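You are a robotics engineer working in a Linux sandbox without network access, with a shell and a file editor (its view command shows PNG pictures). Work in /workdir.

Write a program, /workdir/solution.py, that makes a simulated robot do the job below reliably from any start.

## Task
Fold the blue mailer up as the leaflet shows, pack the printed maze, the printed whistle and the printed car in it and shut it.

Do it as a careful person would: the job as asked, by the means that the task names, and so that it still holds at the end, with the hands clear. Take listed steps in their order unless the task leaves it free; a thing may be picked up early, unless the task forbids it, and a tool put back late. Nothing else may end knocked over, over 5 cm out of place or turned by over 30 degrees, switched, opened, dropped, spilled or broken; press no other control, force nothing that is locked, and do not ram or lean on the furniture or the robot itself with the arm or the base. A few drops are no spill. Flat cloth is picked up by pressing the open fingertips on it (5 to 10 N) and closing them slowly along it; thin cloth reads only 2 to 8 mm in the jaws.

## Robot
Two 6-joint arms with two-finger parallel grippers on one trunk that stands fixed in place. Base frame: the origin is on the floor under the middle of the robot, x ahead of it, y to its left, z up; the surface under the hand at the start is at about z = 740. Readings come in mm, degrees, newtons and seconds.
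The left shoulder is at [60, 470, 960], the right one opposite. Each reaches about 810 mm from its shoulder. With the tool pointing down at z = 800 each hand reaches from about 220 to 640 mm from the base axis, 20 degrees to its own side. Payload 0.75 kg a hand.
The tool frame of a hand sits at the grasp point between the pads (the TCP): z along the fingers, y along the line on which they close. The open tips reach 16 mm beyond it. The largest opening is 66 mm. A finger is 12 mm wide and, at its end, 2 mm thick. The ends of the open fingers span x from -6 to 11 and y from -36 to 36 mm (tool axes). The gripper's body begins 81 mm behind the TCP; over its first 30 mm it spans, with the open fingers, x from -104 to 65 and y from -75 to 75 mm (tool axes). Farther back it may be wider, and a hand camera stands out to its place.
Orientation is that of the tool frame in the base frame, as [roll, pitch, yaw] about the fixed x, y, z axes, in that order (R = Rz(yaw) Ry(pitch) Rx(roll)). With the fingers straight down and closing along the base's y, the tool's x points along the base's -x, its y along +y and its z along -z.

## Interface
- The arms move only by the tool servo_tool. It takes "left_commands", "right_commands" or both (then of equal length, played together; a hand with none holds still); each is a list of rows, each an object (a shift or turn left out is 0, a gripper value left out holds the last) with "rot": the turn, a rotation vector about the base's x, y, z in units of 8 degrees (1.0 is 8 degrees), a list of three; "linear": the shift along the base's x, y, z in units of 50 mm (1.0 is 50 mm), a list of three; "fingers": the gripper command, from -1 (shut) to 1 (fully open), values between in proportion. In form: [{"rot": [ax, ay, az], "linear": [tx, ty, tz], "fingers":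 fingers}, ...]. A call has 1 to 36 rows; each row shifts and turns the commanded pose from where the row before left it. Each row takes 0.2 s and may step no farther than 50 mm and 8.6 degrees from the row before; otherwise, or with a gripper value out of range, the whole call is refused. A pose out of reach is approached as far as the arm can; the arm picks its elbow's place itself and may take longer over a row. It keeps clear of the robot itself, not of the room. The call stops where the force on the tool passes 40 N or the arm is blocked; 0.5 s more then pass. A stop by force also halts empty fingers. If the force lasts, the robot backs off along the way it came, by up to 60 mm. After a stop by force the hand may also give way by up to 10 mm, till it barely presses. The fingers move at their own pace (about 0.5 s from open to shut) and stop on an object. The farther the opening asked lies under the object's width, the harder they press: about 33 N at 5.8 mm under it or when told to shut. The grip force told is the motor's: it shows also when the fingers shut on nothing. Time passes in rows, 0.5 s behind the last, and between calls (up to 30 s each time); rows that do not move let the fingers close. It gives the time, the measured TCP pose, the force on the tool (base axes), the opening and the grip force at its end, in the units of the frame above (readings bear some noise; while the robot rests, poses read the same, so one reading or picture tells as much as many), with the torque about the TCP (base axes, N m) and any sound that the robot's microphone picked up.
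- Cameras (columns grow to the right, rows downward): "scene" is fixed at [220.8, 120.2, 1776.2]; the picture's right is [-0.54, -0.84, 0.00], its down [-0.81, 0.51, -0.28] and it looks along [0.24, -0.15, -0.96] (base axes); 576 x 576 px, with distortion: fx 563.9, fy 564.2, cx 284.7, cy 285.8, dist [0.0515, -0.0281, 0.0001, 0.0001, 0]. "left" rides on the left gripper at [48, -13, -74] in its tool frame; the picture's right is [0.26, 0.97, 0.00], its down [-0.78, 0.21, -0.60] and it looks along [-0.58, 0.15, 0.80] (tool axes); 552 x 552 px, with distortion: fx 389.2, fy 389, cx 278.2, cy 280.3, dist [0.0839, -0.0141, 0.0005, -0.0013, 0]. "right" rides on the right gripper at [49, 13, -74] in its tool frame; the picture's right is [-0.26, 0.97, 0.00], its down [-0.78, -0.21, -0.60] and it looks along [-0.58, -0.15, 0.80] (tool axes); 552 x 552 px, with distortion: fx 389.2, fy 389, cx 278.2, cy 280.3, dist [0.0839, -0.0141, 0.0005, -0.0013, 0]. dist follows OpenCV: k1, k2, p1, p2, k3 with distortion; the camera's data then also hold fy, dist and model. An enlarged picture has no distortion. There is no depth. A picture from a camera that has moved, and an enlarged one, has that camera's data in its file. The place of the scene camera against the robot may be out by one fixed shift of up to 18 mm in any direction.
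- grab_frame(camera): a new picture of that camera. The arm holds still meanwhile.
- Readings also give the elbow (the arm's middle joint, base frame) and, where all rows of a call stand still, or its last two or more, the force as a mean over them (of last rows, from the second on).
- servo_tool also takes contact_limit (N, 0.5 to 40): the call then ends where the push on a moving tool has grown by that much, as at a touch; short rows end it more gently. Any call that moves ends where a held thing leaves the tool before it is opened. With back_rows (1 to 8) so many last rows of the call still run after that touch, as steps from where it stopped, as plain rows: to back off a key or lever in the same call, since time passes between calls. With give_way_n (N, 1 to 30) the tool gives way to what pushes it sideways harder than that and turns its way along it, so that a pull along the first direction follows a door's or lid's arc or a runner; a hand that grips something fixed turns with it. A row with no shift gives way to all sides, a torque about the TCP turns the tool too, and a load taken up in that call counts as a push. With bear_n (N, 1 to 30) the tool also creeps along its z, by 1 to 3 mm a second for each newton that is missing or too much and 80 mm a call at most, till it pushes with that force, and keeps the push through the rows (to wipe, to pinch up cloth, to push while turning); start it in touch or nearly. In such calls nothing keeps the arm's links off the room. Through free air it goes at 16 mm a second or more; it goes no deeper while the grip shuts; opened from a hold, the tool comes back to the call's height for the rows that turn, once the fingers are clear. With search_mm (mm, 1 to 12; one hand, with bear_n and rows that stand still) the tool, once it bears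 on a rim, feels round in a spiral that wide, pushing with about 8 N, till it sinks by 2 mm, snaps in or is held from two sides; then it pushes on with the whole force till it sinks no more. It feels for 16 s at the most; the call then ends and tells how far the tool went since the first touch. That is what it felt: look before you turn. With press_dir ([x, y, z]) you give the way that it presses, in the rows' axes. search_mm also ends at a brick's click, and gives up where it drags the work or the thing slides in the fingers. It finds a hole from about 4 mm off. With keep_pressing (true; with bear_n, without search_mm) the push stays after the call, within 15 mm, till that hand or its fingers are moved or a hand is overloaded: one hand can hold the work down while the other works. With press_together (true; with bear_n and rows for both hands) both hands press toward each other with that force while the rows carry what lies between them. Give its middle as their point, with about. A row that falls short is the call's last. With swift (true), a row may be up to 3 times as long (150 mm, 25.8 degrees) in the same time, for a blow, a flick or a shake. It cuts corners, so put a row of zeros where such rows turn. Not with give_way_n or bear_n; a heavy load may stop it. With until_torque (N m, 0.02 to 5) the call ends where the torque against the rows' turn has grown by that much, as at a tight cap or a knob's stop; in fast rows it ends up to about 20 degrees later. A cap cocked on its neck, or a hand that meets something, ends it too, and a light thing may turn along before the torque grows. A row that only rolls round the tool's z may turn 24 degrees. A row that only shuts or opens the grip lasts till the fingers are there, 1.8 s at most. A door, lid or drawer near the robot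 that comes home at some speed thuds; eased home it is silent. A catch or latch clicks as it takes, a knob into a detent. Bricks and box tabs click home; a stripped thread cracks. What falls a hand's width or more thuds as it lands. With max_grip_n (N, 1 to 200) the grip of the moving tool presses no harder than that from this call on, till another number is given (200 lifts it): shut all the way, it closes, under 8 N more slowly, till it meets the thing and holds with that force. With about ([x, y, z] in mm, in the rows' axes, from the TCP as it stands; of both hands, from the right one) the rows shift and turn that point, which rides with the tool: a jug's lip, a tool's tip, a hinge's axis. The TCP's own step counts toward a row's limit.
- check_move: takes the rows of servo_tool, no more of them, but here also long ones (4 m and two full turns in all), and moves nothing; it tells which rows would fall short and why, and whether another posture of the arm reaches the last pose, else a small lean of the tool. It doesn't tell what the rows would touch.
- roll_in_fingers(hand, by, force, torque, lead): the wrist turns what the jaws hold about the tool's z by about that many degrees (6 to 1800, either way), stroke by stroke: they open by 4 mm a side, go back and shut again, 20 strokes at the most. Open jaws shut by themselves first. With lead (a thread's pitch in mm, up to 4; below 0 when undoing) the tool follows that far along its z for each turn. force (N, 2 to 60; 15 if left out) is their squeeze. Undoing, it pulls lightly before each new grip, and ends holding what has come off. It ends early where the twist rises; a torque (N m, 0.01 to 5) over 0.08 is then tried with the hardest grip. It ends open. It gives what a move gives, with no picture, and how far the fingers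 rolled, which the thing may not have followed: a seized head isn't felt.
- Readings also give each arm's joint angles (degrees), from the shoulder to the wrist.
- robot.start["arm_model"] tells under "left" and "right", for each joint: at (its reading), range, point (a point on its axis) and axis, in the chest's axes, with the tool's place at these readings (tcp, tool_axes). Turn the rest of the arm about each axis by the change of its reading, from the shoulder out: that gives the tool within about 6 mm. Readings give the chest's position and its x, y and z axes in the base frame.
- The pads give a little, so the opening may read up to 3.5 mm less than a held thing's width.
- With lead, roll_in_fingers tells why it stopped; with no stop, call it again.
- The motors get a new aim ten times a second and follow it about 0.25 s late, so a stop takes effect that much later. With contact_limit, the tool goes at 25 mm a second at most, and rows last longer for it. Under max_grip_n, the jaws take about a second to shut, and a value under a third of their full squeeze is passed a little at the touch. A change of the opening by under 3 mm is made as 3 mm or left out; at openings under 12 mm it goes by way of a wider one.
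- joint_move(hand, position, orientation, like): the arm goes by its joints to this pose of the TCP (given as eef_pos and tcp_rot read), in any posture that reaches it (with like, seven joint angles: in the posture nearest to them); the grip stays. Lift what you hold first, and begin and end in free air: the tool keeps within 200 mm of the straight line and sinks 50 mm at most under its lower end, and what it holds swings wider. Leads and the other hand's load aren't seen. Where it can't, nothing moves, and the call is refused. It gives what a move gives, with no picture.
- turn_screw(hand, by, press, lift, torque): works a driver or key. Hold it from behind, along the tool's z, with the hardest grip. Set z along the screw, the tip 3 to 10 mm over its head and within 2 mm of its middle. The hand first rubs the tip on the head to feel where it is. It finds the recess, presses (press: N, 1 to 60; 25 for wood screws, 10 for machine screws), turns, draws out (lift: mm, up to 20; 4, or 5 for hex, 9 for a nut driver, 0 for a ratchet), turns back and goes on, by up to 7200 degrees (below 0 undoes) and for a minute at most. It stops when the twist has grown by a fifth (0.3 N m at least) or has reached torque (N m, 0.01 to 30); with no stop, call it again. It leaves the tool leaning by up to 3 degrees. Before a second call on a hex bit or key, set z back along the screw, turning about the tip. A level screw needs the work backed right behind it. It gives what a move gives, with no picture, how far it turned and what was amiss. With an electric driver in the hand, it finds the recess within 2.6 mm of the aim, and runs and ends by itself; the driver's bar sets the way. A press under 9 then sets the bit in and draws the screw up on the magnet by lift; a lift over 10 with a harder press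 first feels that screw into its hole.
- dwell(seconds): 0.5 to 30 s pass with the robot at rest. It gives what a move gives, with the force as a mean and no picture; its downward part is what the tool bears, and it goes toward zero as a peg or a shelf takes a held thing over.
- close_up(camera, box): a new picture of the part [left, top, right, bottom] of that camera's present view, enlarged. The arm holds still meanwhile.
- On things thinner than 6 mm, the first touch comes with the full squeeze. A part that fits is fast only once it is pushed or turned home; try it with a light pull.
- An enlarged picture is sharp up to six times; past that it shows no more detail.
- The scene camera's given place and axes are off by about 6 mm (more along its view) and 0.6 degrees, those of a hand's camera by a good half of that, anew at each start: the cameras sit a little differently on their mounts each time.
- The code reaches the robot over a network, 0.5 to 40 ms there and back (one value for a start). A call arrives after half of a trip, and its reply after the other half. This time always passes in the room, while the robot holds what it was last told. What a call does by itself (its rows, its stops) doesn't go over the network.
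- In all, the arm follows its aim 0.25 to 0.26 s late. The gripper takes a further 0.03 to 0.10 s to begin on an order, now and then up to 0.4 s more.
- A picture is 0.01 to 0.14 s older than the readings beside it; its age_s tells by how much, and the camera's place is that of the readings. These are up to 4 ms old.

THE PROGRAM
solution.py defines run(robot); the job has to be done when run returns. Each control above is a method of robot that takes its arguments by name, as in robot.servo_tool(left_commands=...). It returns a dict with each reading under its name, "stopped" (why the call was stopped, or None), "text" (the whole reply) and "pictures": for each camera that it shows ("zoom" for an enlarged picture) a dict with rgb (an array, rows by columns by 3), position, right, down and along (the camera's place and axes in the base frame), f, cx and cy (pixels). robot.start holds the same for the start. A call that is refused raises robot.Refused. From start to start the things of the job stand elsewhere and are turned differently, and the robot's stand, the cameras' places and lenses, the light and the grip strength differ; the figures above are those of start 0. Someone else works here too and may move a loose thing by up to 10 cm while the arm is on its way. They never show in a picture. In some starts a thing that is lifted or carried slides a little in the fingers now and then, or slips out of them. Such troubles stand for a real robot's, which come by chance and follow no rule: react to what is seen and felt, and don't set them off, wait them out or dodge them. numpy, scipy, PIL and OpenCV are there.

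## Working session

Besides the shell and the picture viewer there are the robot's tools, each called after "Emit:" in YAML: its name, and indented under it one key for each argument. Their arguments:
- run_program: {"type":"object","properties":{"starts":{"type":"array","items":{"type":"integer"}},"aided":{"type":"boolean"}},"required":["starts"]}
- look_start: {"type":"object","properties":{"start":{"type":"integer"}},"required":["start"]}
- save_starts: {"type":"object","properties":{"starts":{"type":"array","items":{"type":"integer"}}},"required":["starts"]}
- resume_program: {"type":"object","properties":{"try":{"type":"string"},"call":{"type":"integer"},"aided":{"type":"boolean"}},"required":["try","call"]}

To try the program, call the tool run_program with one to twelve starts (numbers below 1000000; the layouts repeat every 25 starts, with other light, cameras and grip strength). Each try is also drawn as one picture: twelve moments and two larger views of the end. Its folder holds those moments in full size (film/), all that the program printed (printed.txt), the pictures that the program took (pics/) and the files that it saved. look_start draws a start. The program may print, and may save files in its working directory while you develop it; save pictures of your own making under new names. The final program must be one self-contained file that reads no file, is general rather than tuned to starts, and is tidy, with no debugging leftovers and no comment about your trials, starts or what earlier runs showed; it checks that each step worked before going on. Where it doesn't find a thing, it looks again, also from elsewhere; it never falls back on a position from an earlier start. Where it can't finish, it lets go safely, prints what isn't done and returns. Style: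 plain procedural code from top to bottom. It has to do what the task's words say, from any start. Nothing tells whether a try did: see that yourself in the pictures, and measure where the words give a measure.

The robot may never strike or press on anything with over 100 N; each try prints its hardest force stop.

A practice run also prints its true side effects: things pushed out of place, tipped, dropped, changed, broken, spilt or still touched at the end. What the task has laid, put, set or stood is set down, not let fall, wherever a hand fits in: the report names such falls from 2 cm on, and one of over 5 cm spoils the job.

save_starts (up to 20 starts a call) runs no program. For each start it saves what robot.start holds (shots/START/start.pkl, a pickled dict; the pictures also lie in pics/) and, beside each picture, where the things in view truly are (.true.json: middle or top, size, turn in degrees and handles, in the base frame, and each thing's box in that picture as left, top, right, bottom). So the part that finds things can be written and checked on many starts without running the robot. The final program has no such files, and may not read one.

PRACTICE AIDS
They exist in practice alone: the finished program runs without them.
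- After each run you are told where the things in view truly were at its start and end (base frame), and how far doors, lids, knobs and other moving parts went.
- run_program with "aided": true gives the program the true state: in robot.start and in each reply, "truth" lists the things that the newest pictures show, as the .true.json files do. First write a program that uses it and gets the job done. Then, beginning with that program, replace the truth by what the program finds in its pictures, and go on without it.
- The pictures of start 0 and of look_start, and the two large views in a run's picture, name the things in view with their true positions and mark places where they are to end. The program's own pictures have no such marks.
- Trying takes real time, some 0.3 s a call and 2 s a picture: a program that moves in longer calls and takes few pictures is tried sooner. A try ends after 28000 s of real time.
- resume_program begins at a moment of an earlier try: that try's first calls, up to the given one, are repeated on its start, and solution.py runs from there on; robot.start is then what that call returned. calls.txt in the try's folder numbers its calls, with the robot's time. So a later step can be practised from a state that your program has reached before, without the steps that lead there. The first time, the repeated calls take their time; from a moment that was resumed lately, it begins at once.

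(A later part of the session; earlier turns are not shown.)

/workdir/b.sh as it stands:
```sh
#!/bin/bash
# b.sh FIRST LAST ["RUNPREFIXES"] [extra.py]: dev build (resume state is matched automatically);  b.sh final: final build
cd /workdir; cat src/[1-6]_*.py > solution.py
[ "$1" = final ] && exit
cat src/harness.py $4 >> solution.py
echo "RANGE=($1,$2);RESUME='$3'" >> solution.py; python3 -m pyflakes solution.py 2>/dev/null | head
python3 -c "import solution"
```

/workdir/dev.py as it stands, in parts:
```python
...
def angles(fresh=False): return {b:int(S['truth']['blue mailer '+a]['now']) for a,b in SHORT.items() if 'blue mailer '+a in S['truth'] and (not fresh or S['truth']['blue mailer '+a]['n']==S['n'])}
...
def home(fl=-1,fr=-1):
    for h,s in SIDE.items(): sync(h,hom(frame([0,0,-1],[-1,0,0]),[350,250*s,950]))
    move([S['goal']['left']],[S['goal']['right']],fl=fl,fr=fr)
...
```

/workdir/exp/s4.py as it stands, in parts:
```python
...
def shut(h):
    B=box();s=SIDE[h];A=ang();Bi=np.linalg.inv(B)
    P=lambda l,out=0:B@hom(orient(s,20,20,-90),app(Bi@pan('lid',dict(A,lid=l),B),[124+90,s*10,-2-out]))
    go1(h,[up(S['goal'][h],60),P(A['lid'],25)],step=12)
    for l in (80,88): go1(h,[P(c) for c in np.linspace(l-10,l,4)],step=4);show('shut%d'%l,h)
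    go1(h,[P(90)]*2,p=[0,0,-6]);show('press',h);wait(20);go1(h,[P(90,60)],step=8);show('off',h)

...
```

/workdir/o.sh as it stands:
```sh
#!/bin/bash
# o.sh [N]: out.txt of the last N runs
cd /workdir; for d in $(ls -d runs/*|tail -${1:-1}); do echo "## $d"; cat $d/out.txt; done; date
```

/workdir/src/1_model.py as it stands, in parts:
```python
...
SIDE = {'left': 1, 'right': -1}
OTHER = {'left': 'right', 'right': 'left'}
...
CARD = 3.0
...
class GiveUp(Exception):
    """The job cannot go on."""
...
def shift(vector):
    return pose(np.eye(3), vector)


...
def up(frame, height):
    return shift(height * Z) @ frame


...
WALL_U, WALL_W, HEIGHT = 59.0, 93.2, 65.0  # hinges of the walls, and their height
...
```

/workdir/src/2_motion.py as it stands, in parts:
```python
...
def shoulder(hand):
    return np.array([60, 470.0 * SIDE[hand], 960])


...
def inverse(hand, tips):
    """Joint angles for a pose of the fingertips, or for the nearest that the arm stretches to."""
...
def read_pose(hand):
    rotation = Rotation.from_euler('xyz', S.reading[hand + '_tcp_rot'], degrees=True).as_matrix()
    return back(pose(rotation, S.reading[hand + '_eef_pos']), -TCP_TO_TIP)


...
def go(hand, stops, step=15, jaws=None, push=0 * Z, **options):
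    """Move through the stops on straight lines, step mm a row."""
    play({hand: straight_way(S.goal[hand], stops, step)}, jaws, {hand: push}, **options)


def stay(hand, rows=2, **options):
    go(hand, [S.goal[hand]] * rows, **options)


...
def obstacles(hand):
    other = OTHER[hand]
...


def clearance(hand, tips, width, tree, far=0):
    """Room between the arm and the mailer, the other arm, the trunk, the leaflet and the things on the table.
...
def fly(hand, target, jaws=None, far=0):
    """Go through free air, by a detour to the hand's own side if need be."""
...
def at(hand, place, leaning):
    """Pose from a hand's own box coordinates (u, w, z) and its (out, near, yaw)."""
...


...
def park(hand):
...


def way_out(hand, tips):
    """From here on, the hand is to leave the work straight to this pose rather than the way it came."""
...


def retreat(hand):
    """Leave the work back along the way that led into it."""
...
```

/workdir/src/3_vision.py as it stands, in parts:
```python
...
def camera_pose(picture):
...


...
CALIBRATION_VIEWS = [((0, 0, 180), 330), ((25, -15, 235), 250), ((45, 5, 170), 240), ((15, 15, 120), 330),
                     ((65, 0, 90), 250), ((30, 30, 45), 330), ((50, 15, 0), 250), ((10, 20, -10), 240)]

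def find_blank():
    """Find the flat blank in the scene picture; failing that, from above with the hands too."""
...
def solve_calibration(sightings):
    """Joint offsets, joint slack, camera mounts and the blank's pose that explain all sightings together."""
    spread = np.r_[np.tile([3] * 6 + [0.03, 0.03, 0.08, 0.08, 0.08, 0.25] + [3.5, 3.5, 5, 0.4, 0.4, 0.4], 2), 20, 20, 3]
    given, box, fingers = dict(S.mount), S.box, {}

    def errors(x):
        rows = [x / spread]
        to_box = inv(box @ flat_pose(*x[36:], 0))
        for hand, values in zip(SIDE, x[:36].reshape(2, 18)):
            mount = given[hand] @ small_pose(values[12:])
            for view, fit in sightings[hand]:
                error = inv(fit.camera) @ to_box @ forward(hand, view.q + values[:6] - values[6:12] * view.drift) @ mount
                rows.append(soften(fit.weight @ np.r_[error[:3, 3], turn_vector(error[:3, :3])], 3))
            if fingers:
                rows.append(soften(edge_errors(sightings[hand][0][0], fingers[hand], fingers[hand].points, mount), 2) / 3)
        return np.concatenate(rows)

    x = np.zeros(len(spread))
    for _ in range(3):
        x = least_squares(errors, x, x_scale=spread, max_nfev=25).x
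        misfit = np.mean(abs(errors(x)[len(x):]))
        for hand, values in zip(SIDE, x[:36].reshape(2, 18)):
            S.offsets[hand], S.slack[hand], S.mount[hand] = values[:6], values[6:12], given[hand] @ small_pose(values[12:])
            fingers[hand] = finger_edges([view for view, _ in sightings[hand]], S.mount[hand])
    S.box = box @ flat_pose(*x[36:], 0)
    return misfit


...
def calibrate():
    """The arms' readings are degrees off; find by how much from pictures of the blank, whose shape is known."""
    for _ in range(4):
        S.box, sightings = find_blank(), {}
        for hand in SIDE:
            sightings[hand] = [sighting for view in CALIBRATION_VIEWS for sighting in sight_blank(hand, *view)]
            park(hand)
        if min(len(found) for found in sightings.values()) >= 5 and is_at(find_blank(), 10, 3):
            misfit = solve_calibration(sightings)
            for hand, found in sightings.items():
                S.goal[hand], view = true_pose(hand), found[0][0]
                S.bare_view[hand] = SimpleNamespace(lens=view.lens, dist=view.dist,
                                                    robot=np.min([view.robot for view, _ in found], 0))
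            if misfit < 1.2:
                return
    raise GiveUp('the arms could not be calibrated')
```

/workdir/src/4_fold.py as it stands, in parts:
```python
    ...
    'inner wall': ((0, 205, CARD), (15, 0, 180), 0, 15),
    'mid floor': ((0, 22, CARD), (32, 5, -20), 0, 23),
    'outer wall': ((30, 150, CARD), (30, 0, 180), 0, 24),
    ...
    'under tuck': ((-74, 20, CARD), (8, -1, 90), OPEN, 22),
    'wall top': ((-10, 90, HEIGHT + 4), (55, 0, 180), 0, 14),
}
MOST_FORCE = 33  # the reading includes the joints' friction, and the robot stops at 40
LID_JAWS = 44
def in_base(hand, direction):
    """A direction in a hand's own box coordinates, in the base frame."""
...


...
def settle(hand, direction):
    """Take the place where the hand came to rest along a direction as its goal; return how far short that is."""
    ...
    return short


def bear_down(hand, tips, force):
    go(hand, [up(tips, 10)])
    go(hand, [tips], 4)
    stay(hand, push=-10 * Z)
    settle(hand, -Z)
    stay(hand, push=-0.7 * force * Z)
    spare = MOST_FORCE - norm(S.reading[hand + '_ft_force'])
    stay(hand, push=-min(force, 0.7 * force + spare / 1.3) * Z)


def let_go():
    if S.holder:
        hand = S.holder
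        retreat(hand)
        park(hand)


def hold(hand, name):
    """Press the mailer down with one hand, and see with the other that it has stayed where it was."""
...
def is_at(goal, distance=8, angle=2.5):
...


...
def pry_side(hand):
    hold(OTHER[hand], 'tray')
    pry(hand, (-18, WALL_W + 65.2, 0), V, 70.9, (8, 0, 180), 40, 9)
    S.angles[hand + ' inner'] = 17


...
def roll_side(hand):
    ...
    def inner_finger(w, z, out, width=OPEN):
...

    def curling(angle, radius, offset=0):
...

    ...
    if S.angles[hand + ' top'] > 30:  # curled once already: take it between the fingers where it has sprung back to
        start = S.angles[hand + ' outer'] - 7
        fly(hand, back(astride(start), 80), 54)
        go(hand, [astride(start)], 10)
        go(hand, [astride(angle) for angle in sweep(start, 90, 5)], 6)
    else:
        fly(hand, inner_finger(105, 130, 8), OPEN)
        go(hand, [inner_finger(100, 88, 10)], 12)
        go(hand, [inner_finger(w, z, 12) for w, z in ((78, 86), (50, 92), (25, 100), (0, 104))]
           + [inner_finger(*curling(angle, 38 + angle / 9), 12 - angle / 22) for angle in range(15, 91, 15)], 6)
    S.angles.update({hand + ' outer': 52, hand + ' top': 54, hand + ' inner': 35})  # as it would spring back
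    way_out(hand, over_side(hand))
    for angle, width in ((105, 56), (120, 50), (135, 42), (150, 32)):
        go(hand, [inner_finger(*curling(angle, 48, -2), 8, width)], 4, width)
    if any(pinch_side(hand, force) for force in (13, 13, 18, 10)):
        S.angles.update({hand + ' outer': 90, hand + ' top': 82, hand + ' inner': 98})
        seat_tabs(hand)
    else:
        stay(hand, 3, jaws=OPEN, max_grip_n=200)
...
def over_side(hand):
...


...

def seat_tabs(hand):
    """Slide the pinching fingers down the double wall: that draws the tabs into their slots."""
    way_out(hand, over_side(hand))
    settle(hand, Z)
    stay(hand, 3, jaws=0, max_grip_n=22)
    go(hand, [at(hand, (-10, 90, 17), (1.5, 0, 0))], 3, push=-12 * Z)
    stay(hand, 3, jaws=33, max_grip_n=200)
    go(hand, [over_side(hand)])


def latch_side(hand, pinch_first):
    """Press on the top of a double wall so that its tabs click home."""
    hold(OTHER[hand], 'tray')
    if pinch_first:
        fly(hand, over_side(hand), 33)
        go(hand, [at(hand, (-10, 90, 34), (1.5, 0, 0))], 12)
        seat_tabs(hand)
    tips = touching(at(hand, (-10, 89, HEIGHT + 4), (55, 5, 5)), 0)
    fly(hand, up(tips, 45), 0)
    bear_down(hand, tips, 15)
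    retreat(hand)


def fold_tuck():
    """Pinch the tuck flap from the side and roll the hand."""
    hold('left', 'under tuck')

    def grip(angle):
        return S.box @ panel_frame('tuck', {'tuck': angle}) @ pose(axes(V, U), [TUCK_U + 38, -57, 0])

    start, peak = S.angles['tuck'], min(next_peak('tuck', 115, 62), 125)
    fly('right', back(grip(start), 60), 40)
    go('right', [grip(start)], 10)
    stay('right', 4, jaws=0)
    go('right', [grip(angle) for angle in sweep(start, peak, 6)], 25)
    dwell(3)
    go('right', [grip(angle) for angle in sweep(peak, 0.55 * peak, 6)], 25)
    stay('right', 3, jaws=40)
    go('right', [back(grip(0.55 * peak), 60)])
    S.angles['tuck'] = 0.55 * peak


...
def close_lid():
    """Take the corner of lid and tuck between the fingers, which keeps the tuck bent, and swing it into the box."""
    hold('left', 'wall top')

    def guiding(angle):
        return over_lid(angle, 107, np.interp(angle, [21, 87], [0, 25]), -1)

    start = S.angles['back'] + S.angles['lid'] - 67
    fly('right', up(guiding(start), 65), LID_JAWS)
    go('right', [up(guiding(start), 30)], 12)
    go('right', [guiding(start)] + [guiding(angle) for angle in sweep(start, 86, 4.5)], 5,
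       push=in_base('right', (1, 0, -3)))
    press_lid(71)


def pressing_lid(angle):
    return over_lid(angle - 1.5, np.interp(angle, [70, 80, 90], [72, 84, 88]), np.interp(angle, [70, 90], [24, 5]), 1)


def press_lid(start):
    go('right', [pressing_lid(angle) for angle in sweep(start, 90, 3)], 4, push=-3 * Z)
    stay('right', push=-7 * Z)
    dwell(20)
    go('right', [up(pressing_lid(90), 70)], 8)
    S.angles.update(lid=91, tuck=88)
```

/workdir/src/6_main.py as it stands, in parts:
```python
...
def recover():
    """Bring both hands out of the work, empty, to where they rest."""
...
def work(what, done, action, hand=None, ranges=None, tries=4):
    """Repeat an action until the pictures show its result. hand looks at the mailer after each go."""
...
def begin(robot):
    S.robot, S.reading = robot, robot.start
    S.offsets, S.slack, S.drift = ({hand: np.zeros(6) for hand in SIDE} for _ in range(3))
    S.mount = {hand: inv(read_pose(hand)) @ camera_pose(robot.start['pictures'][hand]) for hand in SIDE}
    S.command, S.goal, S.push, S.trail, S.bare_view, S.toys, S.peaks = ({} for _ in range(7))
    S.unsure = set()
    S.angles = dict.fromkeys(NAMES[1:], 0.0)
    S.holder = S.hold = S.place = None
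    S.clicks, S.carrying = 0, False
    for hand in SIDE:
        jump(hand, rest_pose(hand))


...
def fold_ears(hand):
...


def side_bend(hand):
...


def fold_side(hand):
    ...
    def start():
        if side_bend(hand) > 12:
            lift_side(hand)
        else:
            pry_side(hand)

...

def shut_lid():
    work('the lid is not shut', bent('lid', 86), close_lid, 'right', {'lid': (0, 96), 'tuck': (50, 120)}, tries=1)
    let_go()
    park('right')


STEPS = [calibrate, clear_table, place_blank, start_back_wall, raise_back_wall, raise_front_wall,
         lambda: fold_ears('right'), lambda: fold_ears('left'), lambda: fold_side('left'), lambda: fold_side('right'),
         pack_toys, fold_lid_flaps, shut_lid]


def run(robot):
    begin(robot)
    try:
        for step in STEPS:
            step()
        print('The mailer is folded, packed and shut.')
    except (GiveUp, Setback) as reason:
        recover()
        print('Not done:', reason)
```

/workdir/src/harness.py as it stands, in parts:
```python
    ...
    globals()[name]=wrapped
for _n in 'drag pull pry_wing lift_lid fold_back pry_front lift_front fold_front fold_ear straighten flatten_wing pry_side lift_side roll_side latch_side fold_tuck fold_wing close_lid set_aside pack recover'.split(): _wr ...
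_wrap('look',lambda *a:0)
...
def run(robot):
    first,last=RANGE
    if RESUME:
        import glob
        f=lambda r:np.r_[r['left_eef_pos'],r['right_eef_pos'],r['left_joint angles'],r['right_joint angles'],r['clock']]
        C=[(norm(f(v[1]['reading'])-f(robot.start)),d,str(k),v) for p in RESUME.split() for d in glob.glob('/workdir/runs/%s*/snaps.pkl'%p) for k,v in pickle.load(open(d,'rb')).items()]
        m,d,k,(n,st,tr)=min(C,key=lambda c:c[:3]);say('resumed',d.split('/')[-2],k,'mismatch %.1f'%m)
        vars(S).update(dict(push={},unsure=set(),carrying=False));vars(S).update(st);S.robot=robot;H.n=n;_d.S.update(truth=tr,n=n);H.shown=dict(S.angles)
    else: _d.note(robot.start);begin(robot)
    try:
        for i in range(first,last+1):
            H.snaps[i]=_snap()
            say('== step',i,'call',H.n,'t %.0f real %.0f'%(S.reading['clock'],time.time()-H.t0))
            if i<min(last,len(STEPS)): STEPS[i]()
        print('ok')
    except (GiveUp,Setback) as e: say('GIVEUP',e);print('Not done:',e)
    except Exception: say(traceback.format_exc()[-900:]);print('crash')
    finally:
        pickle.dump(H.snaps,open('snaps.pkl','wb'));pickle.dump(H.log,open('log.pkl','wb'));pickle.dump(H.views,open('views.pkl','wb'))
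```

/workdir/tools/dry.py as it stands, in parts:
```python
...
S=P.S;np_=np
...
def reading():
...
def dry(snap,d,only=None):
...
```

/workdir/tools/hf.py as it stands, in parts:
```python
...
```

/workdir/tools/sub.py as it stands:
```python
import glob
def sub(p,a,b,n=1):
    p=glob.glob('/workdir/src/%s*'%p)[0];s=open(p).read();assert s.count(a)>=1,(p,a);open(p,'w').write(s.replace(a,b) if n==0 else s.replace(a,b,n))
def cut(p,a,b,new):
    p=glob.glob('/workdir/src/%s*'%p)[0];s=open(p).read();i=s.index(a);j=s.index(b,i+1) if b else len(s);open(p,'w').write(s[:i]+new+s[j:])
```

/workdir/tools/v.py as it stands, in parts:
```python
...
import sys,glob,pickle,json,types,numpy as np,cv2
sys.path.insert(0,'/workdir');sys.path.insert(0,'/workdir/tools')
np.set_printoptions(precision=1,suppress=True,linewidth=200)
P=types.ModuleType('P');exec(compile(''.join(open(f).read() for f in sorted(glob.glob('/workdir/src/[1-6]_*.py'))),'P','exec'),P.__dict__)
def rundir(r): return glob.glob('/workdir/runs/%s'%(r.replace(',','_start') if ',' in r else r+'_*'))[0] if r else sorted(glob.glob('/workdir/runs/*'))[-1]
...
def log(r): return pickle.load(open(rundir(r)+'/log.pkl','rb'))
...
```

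```bash
cd /workdir/tools; cat > /tmp/e1.py <<'E'
import sys;sys.path.insert(0,'/workdir/tools')
from sub import *
sub('3',"""((65, 0, 90), 250), ((30, 30, 45), 330), ((50, 15, 0), 250), ((10, 20, -10), 240)]""",
"""((50, 0, 90), 260), ((30, 30, 45), 330), ((35, 15, 10), 260), ((10, 20, -10), 240)]""")
sub('3',"""    for _ in range(4):
        S.box, sightings = find_blank(), {}""","""    for wanted in (7, 6, 5, 5):
        S.box, sightings = find_blank(), {}""")
sub('3',"""        if min(len(found) for found in sightings.values()) >= 5 and is_at(find_blank(), 10, 3):
""","""        fewest = min(len(found) for found in sightings.values())
        if fewest >= 3 and is_at(find_blank(), 10, 3):
""")
sub('3',"            if misfit < 1.2:","            if fewest >= wanted and misfit < 1.2:")
sub('3',"given, box, fingers = dict(S.mount), S.box, {}","given, box, fingers = S.given_mount, S.box, {}")
sub('6',"""    S.mount = {hand: inv(read_pose(hand)) @ camera_pose(robot.start['pictures'][hand]) for hand in SIDE}
""","""    S.given_mount = {hand: inv(read_pose(hand)) @ camera_pose(robot.start['pictures'][hand]) for hand in SIDE}
    S.mount = dict(S.given_mount)
""")
sub('4',"'wall top': ((-10, 90, HEIGHT + 4), (55, 0, 180), 0, 14),","'wall top': ((-10, 88, HEIGHT + 5), (71, 0, 180), 0, 11),  # with the back of a finger: its tip would dig in")
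sub('4',"'mid floor': ((0, 22, CARD), (32, 5, -20), 0, 23),","'mid floor': ((0, 22, CARD), (32, 5, -20), 0, 21),")
sub('4',"70.9, (8, 0, 180), 40, 9)\n    S.angles[hand + ' inner'] = 17","70.9, (8, 0, 180), 36, 9)\n    S.angles[hand + ' inner'] = 14")
sub('6',"side_bend(hand) > 12","side_bend(hand) > 10")
sub('4',"""        go(hand, [inner_finger(w, z, 12) for w, z in ((78, 86), (50, 92), (25, 100), (0, 104))]
           + [inner_finger(*curling(angle, 38 + angle / 9), 12 - angle / 22) for angle in range(15, 91, 15)], 6)
""","""        go(hand, [inner_finger(w, z, 12) for w, z in ((78, 86), (50, 87), (25, 88), (0, 88))]
           + [inner_finger(*curling(angle, radius), 12 - angle / 22)  # close to the upper crease, so that it gives first
              for angle, radius in ((20, 22), (40, 22), (60, 22), (75, 24), (90, 34))], 5)
""")
cut('4',"def seat_tabs","def fold_tuck",'''def seat_tabs(hand):
    """Push the pinching fingers down the double wall: that draws the tabs into their slots."""
    way_out(hand, over_side(hand))
    settle(hand, Z)
    clicks, pinched = S.clicks, S.goal[hand]
    for grip, force in ((22, 22), (30, 29)):
        if S.clicks < clicks + 2:
            stay(hand, 3, jaws=0, max_grip_n=grip)
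            go(hand, [up(pinched, -3)] * 3, 2, push=-force * Z)
    stay(hand)
    stay(hand, 3, jaws=33, max_grip_n=200)
    go(hand, [over_side(hand)])


def latch_side(hand, pinch_first):
    """Press the back of a finger on the top of a double wall so that its tabs click home."""
    hold(OTHER[hand], 'tray')
    if pinch_first:
        fly(hand, over_side(hand), 33)
        go(hand, [at(hand, (-10, 90, 30), (1.5, 0, 0))], 12)
        seat_tabs(hand)
    tips = at(hand, (-10, 76, HEIGHT + 6), (61, 5, 5))
    fly(hand, up(tips, 45), 0)
    bear_down(hand, tips, 18)
    retreat(hand)


''')
E
python3 /tmp/e1.py; cd ..; sed -n 1,60p tools/dry.py
```

```text
"""dry run of all fold actions on a perfect robot: reachability + clearances for box perturbations"""
from v import *
import copy,traceback,time
from coll import clear
S=P.S;np_=np
class R:
    class Refused(Exception): pass
def reading():
    o=dict(S.reading) if hasattr(S,'reading') else {}
    for h in P.SIDE:
        T=P.back(S.goal[h],16);o[h+'_eef_pos']=T[:3,3];o[h+'_tcp_rot']=P.Rotation.from_matrix(T[:3,:3]).as_euler('xyz',degrees=True);o.setdefault(h+'_width',66);o[h+'_gripper_force']=0;o[h+'_ft_force']=np.zeros(3)
    return o
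def call(c,**k):
    S.reading=reading();S.reading['stopped']=None
    for h in P.SIDE:
        for r in k.get(h+'_commands',[]):
            if 'fingers' in r: S.reading[h+'_width']=max(33*(r['fingers']+1),9*('max_grip_n' in k))
    return S.reading
P.call=call;bad={};_play=P.play;CHECK=[True];LOOK=[False];_look=P.look
def play(ways,jaws=None,pushes=None,**k):
    by=[f.name for f in traceback.extract_stack() if f.name not in('play','go','stay')][-1]
    for h,w in ways.items():
        for T in w:
            if not P.reachable(h,T): bad['UNREACH %s %s q%s'%(by,h[0],P.inverse(h,T).round())]=0;break
    if by!='fly' and CHECK[0]:
        F={short(n):T for n,T in zip(P.NAMES,P.panel_frames(S.box,S.angles))}
        for h,w in ways.items():
            for m in range(len(w)-1,-1,-4):
                g=P.OTHER[h];T=ways[g][min(m,len(ways[g])-1)] if g in ways else S.goal[g]
                for a,b in clear(h,P.inverse(h,w[m]),P.opening(h),P.inverse(g,T),P.opening(g),{}).items():
                    if b<8: bad[h[0]+'.'+a]=min(b,bad.get(h[0]+'.'+a,99))
    return _play(ways,jaws,pushes,**k)
P.play=play
def look(h,r=None):
    if LOOK[0]:
        for T in P.choose_views(h,list(r or {}),300): P.fly(h,T,66)
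P.look=look
def reset(snap):
    vars(S).clear();vars(S).update(copy.deepcopy(snap));S.offsets={h:np.zeros(6) for h in P.SIDE};S.goal={h:P.rest_pose(h) for h in P.SIDE};S.command={h:P.back(S.goal[h],16) for h in P.SIDE}
    S.trail={h:[] for h in P.SIDE};S.holder=S.hold=None;S.peaks={};S.push={};S.unsure=set();S.angles=dict.fromkeys(P.NAMES[1:],0.);S.reading=reading()
def seq():
    F,W,K=P.FLAT_PLACE,P.WORK_PLACE,P.PACKING_PLACE
    return [(F,'pry_wing'),(F,'lift_lid'),(F,'drag',W,[(-10,140),(-10,200)]),(W,'fold_back'),(W,'pry_front'),(W,'lift_front'),(W,'fold_front'),(W,'pull',W),(W,'fold_ear','right','back'),(W,'fold_ear','right','front'),(W,'fold_ear','left','back'),(W,'fold_ear','left','front'),
     (W,'straighten','back'),(W,'straighten','front'),(W,'pry_side','left'),(W,'lift_side','left'),(W,'roll_side','left'),(W,'latch_side','left',True),(W,'flatten_wing','right'),(W,'pry_side','right'),(W,'lift_side','right'),(W,'roll_side','right'),(W,'latch_side','right',True),
     (W,'pull',K),(K,'pull',K),(K,'fold_tuck'),(K,'fold_wing','right'),(K,'fold_wing','left'),(K,'close_lid')]
def dry(snap,d,only=None):
    reset(snap)
    for place,name,*a in seq():
        S.box=place@P.flat_pose(*d,0);bad.clear()
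        if S.holder and name!='close_lid': S.holder=S.hold=None;S.goal={h:P.rest_pose(h) for h in P.SIDE}
        try: getattr(P,name)(*a)
        except P.Setback as e:
            bad['SETBACK %s in %s'%(e,[f.name for f in traceback.extract_tb(e.__traceback__)][1:-1])]=0;S.holder=None;S.goal={h:P.rest_pose(h) for h in P.SIDE}
        if bad and (not only or name in only): print(d,name,*[x for x in a if isinstance(x,str)],' '.join('%s=%.0f'%kv for kv in bad.items()))
if __name__=='__main__':
    snap=pickle.load(open(rundir(sys.argv[1])+'/snaps.pkl','rb'));snap=snap[max(k for k in snap if isinstance(k,int))][1]
    for d in eval(sys.argv[2]): dry(snap,d,sys.argv[3:])
```

```bash
cd /workdir; cat > /tmp/e1.py <<'E'
import sys;sys.path.insert(0,'/workdir/tools')
from sub import *
cut('4',"    settle(hand, Z)\n    clicks, pinched","    stay(hand, 3, jaws=33, max_grip_n=200)",'''    settle(hand, Z)
    clicks = S.clicks
    for grip, force in ((22, 22), (30, 29)):
        if S.clicks < clicks + 2:
            stay(hand, 3, jaws=0, max_grip_n=grip)
            go(hand, [up(S.goal[hand], -3)] * 3, 2, push=-force * Z)
            settle(hand, Z)
    stay(hand)
''')
sub('4','''    hold('left', 'wall top')

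    def guiding''','''    hold('left', 'wall top')

    def guiding''')
E
python3 /tmp/e1.py; python3 tools/dry.py 077,12 "[(0,0,0),(12,0,3),(-12,0,-3),(0,12,-3),(0,-12,3)]" roll_side latch_side close_lid pry_side
```

```text
(12, 0, 3) close_lid SETBACK no free way in ['close_lid']=0
```

```bash
cd /workdir; cat > /tmp/d.py <<'E'
import sys;sys.path.insert(0,'/workdir/tools')
from dry import *
snap=pickle.load(open(rundir('077,12')+'/snaps.pkl','rb'));snap=snap[max(k for k in snap if isinstance(k,int))][1]
_fly=P.fly
def fly(h,T,jaws=None,far=0):
    try: _fly(h,T,jaws,far)
    except P.Setback:
        tree=P.obstacles(h);print(h,S.goal[h][:3,3],T[:3,3],P.inverse(h,T),[P.clearance(h,x,66,tree) for x in (S.goal[h],T)],np.linalg.norm(T[:3,3]-216*T[:3,2]-P.shoulder(h)));raise
P.fly=fly
for d in [(12,0,3),(12,0,0),(8,0,3),(0,0,3)]: dry(snap,d,['close_lid'])
E
python3 /tmp/d.py
```

```text
right [ 360. -340.  930.] [451.6 -10.4 971.9] [ 45.7  55.   16.   11.1  98.5 129.3] [40, -100] 606.0786959241626
(12, 0, 3) close_lid SETBACK no free way in ['close_lid', 'fly']=0
```

```bash
cd /workdir; cat > /tmp/e1.py <<'E'
import sys;sys.path.insert(0,'/workdir/tools')
from sub import *
sub('4',"    fly('right', up(guiding(start), 65), LID_JAWS)\n","    fly('right', shift(in_base('right', (0, 18, 65))) @ guiding(start), LID_JAWS)\n")
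sub('4',"""    press_lid(71)

""","""    press_lid(71)


def reseat_lid():
    hold('left', 'wall top')
    start = min(S.angles['back'] + S.angles['lid'] - 94, 84)
    fly('right', up(pressing_lid(start), 45), LID_JAWS)
    go('right', [pressing_lid(start)], 8)
    press_lid(start)

""")
sub('4',"""    S.angles.update(lid=91, tuck=88)
""","""    S.angles.update(lid=91, tuck=88)
    let_go()
""")
cut('6',"def shut_lid():",None,'''def shut_lid():
    def action():
        if S.angles['back'] + S.angles['lid'] > 155:
            reseat_lid()
        else:
            close_lid()

    flaps = ('tuck', 'left wing', 'right wing')
    work('the lid stays open', lambda: S.angles['back'] + S.angles['lid'] >= 175, action, 'right',
         {'lid': (0, 98), **dict.fromkeys(flaps, (0, 120))}, tries=3)
    park('right')
    for name in flaps:
        if S.angles[name] < 70:
            raise GiveUp(f'the {name} is not inside')


STEPS = [('find the mailer', calibrate),
         ('clear room for it', clear_table),
         ('lay it straight', place_blank),
         ('start the back wall', start_back_wall),
         ('raise the back wall', raise_back_wall),
         ('raise the front wall', raise_front_wall),
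         ('fold the right ears in', lambda: fold_ears('right')),
         ('fold the left ears in', lambda: fold_ears('left')),
         ('roll the left side in', lambda: fold_side('left')),
         ('roll the right side in', lambda: fold_side('right')),
         ('pack the toys', pack_toys),
         ('fold the flaps of the lid', fold_lid_flaps),
         ('shut the lid', shut_lid)]


def run(robot):
    begin(robot)
    for number, (_, step) in enumerate(STEPS):
        try:
            step()
        except (GiveUp, Setback) as reason:
            recover()
            print(f'Stopped because {reason}. Not done:', ', '.join(name for name, _ in STEPS[number:]))
            return
    print('The mailer is folded, packed and shut.')
''')
sub('harness',"STEPS[i]()","STEPS[i][1]()")
sub('harness',"close_lid set_aside","close_lid reseat_lid set_aside")
sub('harness',"vars(S).update(st);","vars(S).update(st);S.given_mount=S.mount;")
E
python3 /tmp/e1.py; python3 tools/dry.py 077,12 "[(12,0,3),(14,0,4),(10,10,4)]" close_lid; cat exp/x1.py; ./b.sh 8 9 "080"; grep -n "roll_side\|pry_side\|close_lid" runs/080_start{15,19,23,17}/out.txt | head -40
```

```text
def _x():
    hand='left';recover();look(hand,{'left outer':(30,100)})
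    attempt(roll_side,hand);look(hand,{'left outer':(30,100)})
STEPS[8]=_x
runs/080_start15/out.txt:55:329 pry_side left
runs/080_start15/out.txt:59:355 roll_side left
runs/080_start15/out.txt:61:374 roll_side left
runs/080_start15/out.txt:64:    SETBACK 385 roll_side stopped in row 10 (right hand): the force on the tool passed its limit at 45 N (the readings are from after the stop); the commanded pose is now the measured one
runs/080_start15/out.txt:67:396 roll_side left
runs/080_start15/out.txt:70:427 roll_side left
runs/080_start15/out.txt:72:446 roll_side left
runs/080_start15/out.txt:74:465 roll_side left
runs/080_start15/out.txt:77:    SETBACK 475 roll_side stopped in row 11 (right hand): the force on the tool passed its limit at 45 N (the readings are from after the stop); the commanded pose is now the measured one
runs/080_start15/out.txt:82:497 roll_side left
runs/080_start19/out.txt:57:349 pry_side left
runs/080_start19/out.txt:61:374 roll_side left
runs/080_start19/out.txt:62:    380 STOP stopped in row 3 (left hand): the held thing left the tool; the commanded pose is now the measured one ['wrapped', 'roll_side']
runs/080_start19/out.txt:63:    382 STOP stopped in row 3 (left hand): the held thing left the tool; the commanded pose is now the measured one ['wrapped', 'roll_side']
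runs/080_start19/out.txt:65:396 roll_side left
runs/080_start19/out.txt:67:    SETBACK 406 roll_side stopped in row 7 (right hand): the force on the tool passed its limit at 45 N (the readings are from after the stop); the commanded pose is now the measured one
runs/080_start19/out.txt:70:417 roll_side left
runs/080_start19/out.txt:73:448 roll_side left
runs/080_start19/out.txt:74:    455 STOP stopped in row 2 (right hand): the force on the tool passed its limit at 40 N (the readings are from after the stop); the commanded pose is now the measured one ['wrapped', 'roll_side']
runs/080_start19/out.txt:75:    SETBACK 455 roll_side stopped in row 2 (right hand): the force on the tool passed its limit at 40 N (the readings are from after the stop); the commanded pose is now the measured one
runs/080_start19/out.txt:80:476 roll_side left
runs/080_start19/out.txt:83:506 roll_side left
runs/080_start19/out.txt:85:525 roll_side left
runs/080_start19/out.txt:86:    532 STOP stopped in row 3 (left hand): the held thing left the tool; the commanded pose is now the measured one ['wrapped', 'roll_side']
runs/080_start19/out.txt:88:    SETBACK 536 roll_side stopped in row 11 (right hand): the force on the tool passed its limit at 45 N (the readings are from after the stop); the commanded pose is now the measured one
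runs/080_start23/out.txt:61:386 pry_side left
runs/080_start23/out.txt:66:412 roll_side left
runs/080_start23/out.txt:67:    418 STOP stopped in row 3 (left hand): the held thing left the tool; the commanded pose is now the measured one ['wrapped', 'roll_side']
runs/080_start23/out.txt:68:    420 STOP stopped in row 3 (left hand): the held thing left the tool; the commanded pose is now the measured one ['wrapped', 'roll_side']
runs/080_start23/out.txt:75:457 pry_side right
runs/080_start23/out.txt:80:482 roll_side right
runs/080_start23/out.txt:108:630 close_lid
runs/080_start23/out.txt:110:    close 646 close_lid r.rail/tuck=-1
runs/080_start17/out.txt:57:348 pry_side left
runs/080_start17/out.txt:61:374 roll_side left
runs/080_start17/out.txt:62:    380 STOP stopped in row 3 (left hand): the held thing left the tool; the commanded pose is now the measured one ['wrapped', 'roll_side']
runs/080_start17/out.txt:63:    382 STOP stopped in row 3 (left hand): the held thing left the tool; the commanded pose is now the measured one ['wrapped', 'roll_side']
runs/080_start17/out.txt:72:430 pry_side right
runs/080_start17/out.txt:76:455 roll_side right
runs/080_start17/out.txt:110:623 close_lid
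```

Emit:
resume_program:
  try: "080_start19"
  call: 374
  aided: true

```text
start 19: the program ran to its end; ended at 977 s after 25 calls; force stops 1, the hardest at 40 N; side effects: none; picture: runs/081_start19/film.png
truly, at the start (base frame, mm): blue mailer middle [338.0, -56.0, 741.0], turned -121.0 degrees; printed maze middle [452.0, 262.0, 748.0], turned 177.0 degrees; blue mailer inside top [341.0, -58.0, 743.0], turned -121.0 degrees; printed whistle middle [570.0, 56.0, 748.0], turned -108.0 degrees; printed car middle [566.0, 221.0, 749.0], turned 163.0 degrees; transfer tape middle [285.0, 230.0, 750.0], turned -99.0 degrees; blue mailer left inner wall middle [438.0, 114.0, 741.0], turned to 0.0 degrees (shut 90.0, open 0.0); blue mailer left front ear middle [319.0, 90.0, 741.0], turned to -0.0 degrees (shut 90.0, open 0.0); blue mailer left wall top middle [420.0, 84.0, 741.0], turned to 0.0 degrees (shut 90.0, open 0.0); blue mailer front wall middle [259.0, -9.0, 741.0], turned to 0.0 degrees (shut 90.0, open 0.0); blue mailer left outer wall middle [402.0, 53.0, 741.0], turned to -0.0 degrees (shut 90.0, open 0.0); blue mailer right front ear middle [201.0, -110.0, 741.0], turned to -0.0 degrees (shut 90.0, open 0.0); blue mailer right outer wall middle [274.0, -164.0, 741.0], turned to -0.0 degrees (shut 90.0, open 0.0); blue mailer right wall top middle [255.0, -195.0, 741.0], turned to 0.0 degrees (shut 90.0, open 0.0); blue mailer back wall middle [417.0, -102.0, 741.0], turned to -0.0 degrees (shut 90.0, open 0.0); blue mailer right back ear middle [356.0, -202.0, 741.0], turned to 0.0 degrees (shut 90.0, open 0.0)
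truly, at the end (base frame, mm): blue mailer middle [400.0, -97.0, 741.0], turned -88.0 degrees; blue mailer inside top [404.0, -97.0, 743.0], turned -88.0 degrees; printed whistle middle [546.0, 356.0, 748.0], turned 10.0 degrees; printed car middle [450.0, 356.0, 749.0], turned -153.0 degrees; blue mailer tuck flap middle [464.0, -95.0, 950.0], turned to 0.1 degrees (shut 90.0, open 0.0); blue mailer left lid wing middle [458.0, 11.0, 864.0], turned to 1.3 degrees (shut 90.0, open 0.0); blue mailer lid middle [463.0, -95.0, 864.0], turned to 1.2 degrees (shut 90.0, open 0.0); blue mailer left wall top middle [397.0, -7.0, 807.0], turned to 80.3 degrees (shut 90.0, open 0.0); blue mailer right lid wing middle [457.0, -199.0, 865.0], turned to 24.1 degrees (shut 90.0, open 0.0); blue mailer left inner wall middle [397.0, -11.0, 776.0], turned to 99.0 degrees (shut 90.0, open 0.0); blue mailer left outer wall middle [396.0, -4.0, 774.0], turned to 89.6 degrees (shut 90.0, open 0.0); blue mailer left back ear middle [430.0, -6.0, 774.0], turned to 89.5 degrees (shut 90.0, open 0.0); blue mailer right inner wall middle [409.0, -294.0, 742.0], turned to -0.1 degrees (shut 90.0, open 0.0); blue mailer right wall top middle [407.0, -259.0, 742.0], turned to 0.2 degrees (shut 90.0, open 0.0); blue mailer right front ear middle [371.0, -189.0, 773.0], turned to 88.7 degrees (shut 90.0, open 0.0); blue mailer back wall middle [461.0, -95.0, 774.0], turned to 87.9 degrees (shut 90.0, open 0.0)
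truly, parts that move: blue mailer left inner wall turns from 90 (shut) to 0 (open) degrees: 0 at the start, 0 to 109.5 on the way, 99 at the end; blue mailer left front ear turns from 90 (shut) to 0 (open) degrees: -0 at the start, -28.8 to 151.4 on the way, 89.5 at the end; blue mailer left wall top turns from 90 (shut) to 0 (open) degrees: 0 at the start, -0.4 to 99.3 on the way, 80.3 at the end; blue mailer front wall turns from 90 (shut) to 0 (open) degrees: 0 at the start, 0 to 148.7 on the way, 88.9 at the end; blue mailer left outer wall turns from 90 (shut) to 0 (open) degrees: -0 at the start, -0.2 to 90.4 on the way, 89.6 at the end; blue mailer right front ear turns from 90 (shut) to 0 (open) degrees: -0 at the start, -28.8 to 149.2 on the way, 88.7 at the end; blue mailer right outer wall turns from 90 (shut) to 0 (open) degrees: -0 at the start, -0 to 0.3 on the way, 0.2 at the end; blue mailer right wall top turns from 90 (shut) to 0 (open) degrees: 0 at the start, 0 to 0.5 on the way, 0.2 at the end
ok
```

```bash
cd /workdir; ./o.sh; python3 tools/lg.py 081 374 400 outerL topL innerL | grep -v " fly " | cut -c1-170
```

```text
## runs/081_start19
resumed 080_start19 c374 mismatch 0.4
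== step 8 call 374 t 924 real 389
374 roll_side left
    381 STOP stopped in row 3 (left hand): the held thing left the tool; the commanded pose is now the measured one ['wrapped', 'roll_side']
    388 heard click, click
    388 STOP stopped in row 4 (left hand): the force on the tool passed its limit at 40 N (the readings are from after the stop); the commanded pose is now the measured one ['roll_side', 'seat_tabs']
    SETBACK 388 roll_side stopped in row 4 (left hand): the force on the tool passed its limit at 40 N (the readings are from after the stop); the commanded pose is now the measured one
388 recover
   399 see 0.84 398,-101,1.3 e-3,-3,-1.2 outerL=88 topL=82(80) innerL=98 earBR=92 wingR=24
== step 9 call 399 t 976 real 421
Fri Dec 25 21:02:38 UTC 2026
376 roll_side l r4 B402,-99,1.3 l[-21 223  82] d[-0.1 -1.4 -0.8] F[ 2 -2  3] w66 outerL=51 topL=1 innerL=20
377 roll_side l r34 B402,-99,1.3 l[-8 89 66] d[2.  0.1 3.5] F[-9 14  3] w66 outerL=90 topL=53 innerL=39
378 roll_side l r6 B402,-99,1.3 l[-8 68 54] d[ 1.6 -1.5  3.6] F[-10  15   3] w56 outerL=90 topL=65 innerL=39
379 roll_side l r3 B402,-99,1.2 l[-8 71 43] d[ 1.9 -0.5  3.4] F[ 3 -4  5] w50 outerL=90 topL=78 innerL=41
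380 roll_side l r3 B402,-99,1.2 l[-8 76 30] d[ 2.1  0.8 -0.3] F[ 6 -6  0] w42 outerL=90 topL=98 innerL=38
381 roll_side l r3 B402,-99,1.2 l[-8 80 29] d[ 2.3 -0.3  6.5] F[-4  4  1] w31 outerL=90 topL=99 innerL=49
382 roll_side lr r1 B402,-99,1.2 l[-8 80 29] d[ 2.4 -0.3  6.4] F[  8 -13   1] w31 r[-61 -45   4] d[ 1.6 -2.9 -0.6] F[ 1  3 29] w66 outerL=90 topL=99 innerL=49
383 pinch_side l r2 B402,-99,1.2 l[-6 80 22] d[4.4 0.7 6.9] F[-11  17   8] w31 outerL=90 topL=99 innerL=54
384 pinch_side l r3 B402,-99,1.2 l[-6 82 20] d[ 4.4 -1.3  4.7] F[-7 12  6] w25 outerL=90 topL=99 innerL=61
385 pinch_side l r11 B400,-98,2.6 l[-11  92  27] d[-0.6  2.  -7.3] F[  3  -3 -13] w9 outerL=90 topL=71 innerL=109
386 pinch_side l r2 B400,-98,2.6 l[-11  92  27] d[-0.7  2.  -6.9] F[ -1   0 -14] w9 outerL=90 topL=70 innerL=110
387 seat_tabs l r3 B400,-98,2.5 l[-10  92  27] d[-0.3  1.7 -0.5] F[ 12 -14  -4] w8 outerL=90 topL=71 innerL=110
388 seat_tabs l r4 B400,-98,2.5 l[-10  92  25] d[-0.   1.7  1.2] F[0 1 2] w9 outerL=90 topL=80 innerL=100
389 release l r3 B400,-98,2.5 l[-10  91  23] d[ 0.3 -0.5 -2.6] F[-10  15   1] w28 outerL=90 topL=80 innerL=99
390 retreat l r14 B400,-98,2.5 l[-11  89 122] d[-1.5 -1.1 -4.8] F[-10  14  -3] w28 outerL=90 topL=80 innerL=99
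392 jump  r0 B400,-98,2.4 outerL=90 topL=80 innerL=99
393 retreat r r13 B400,-97,2.4 r[-62 -43  87] d[ 0.8 -0.6  1. ] F[ 0 -1 -6] w66 outerL=90 topL=80 innerL=99
395 jump  r0 B401,-97,2.4 outerL=90 topL=80 innerL=99
```

```bash
cd /workdir; cat > /tmp/e1.py <<'E'
import sys;sys.path.insert(0,'/workdir/tools')
from sub import *
cut('4',"def bear_down","def let_go",'''def bear(hand, force):
    """Push down with a force, or as near to it as the reading allows."""
    stay(hand, push=-0.7 * force * Z)
    spare = MOST_FORCE - norm(S.reading[hand + '_ft_force'])
    stay(hand, push=-min(force, 0.7 * force + spare / 1.3) * Z)


def bear_down(hand, tips, force):
    go(hand, [up(tips, 10)])
    go(hand, [tips], 4)
    stay(hand, push=-10 * Z)
    settle(hand, -Z)
    bear(hand, force)


''')
sub('4',"""    for grip, force in ((22, 22), (30, 29)):""","""    for grip, force in ((22, 20), (30, 25)):""")
sub('4',"""            go(hand, [up(S.goal[hand], -3)] * 3, 2, push=-force * Z)
""","""            go(hand, [up(S.goal[hand], -3)], 2, push=-8 * Z)
            bear(hand, force)
""")
E
python3 /tmp/e1.py; ./b.sh 0 13
```

```text
(no output)
```

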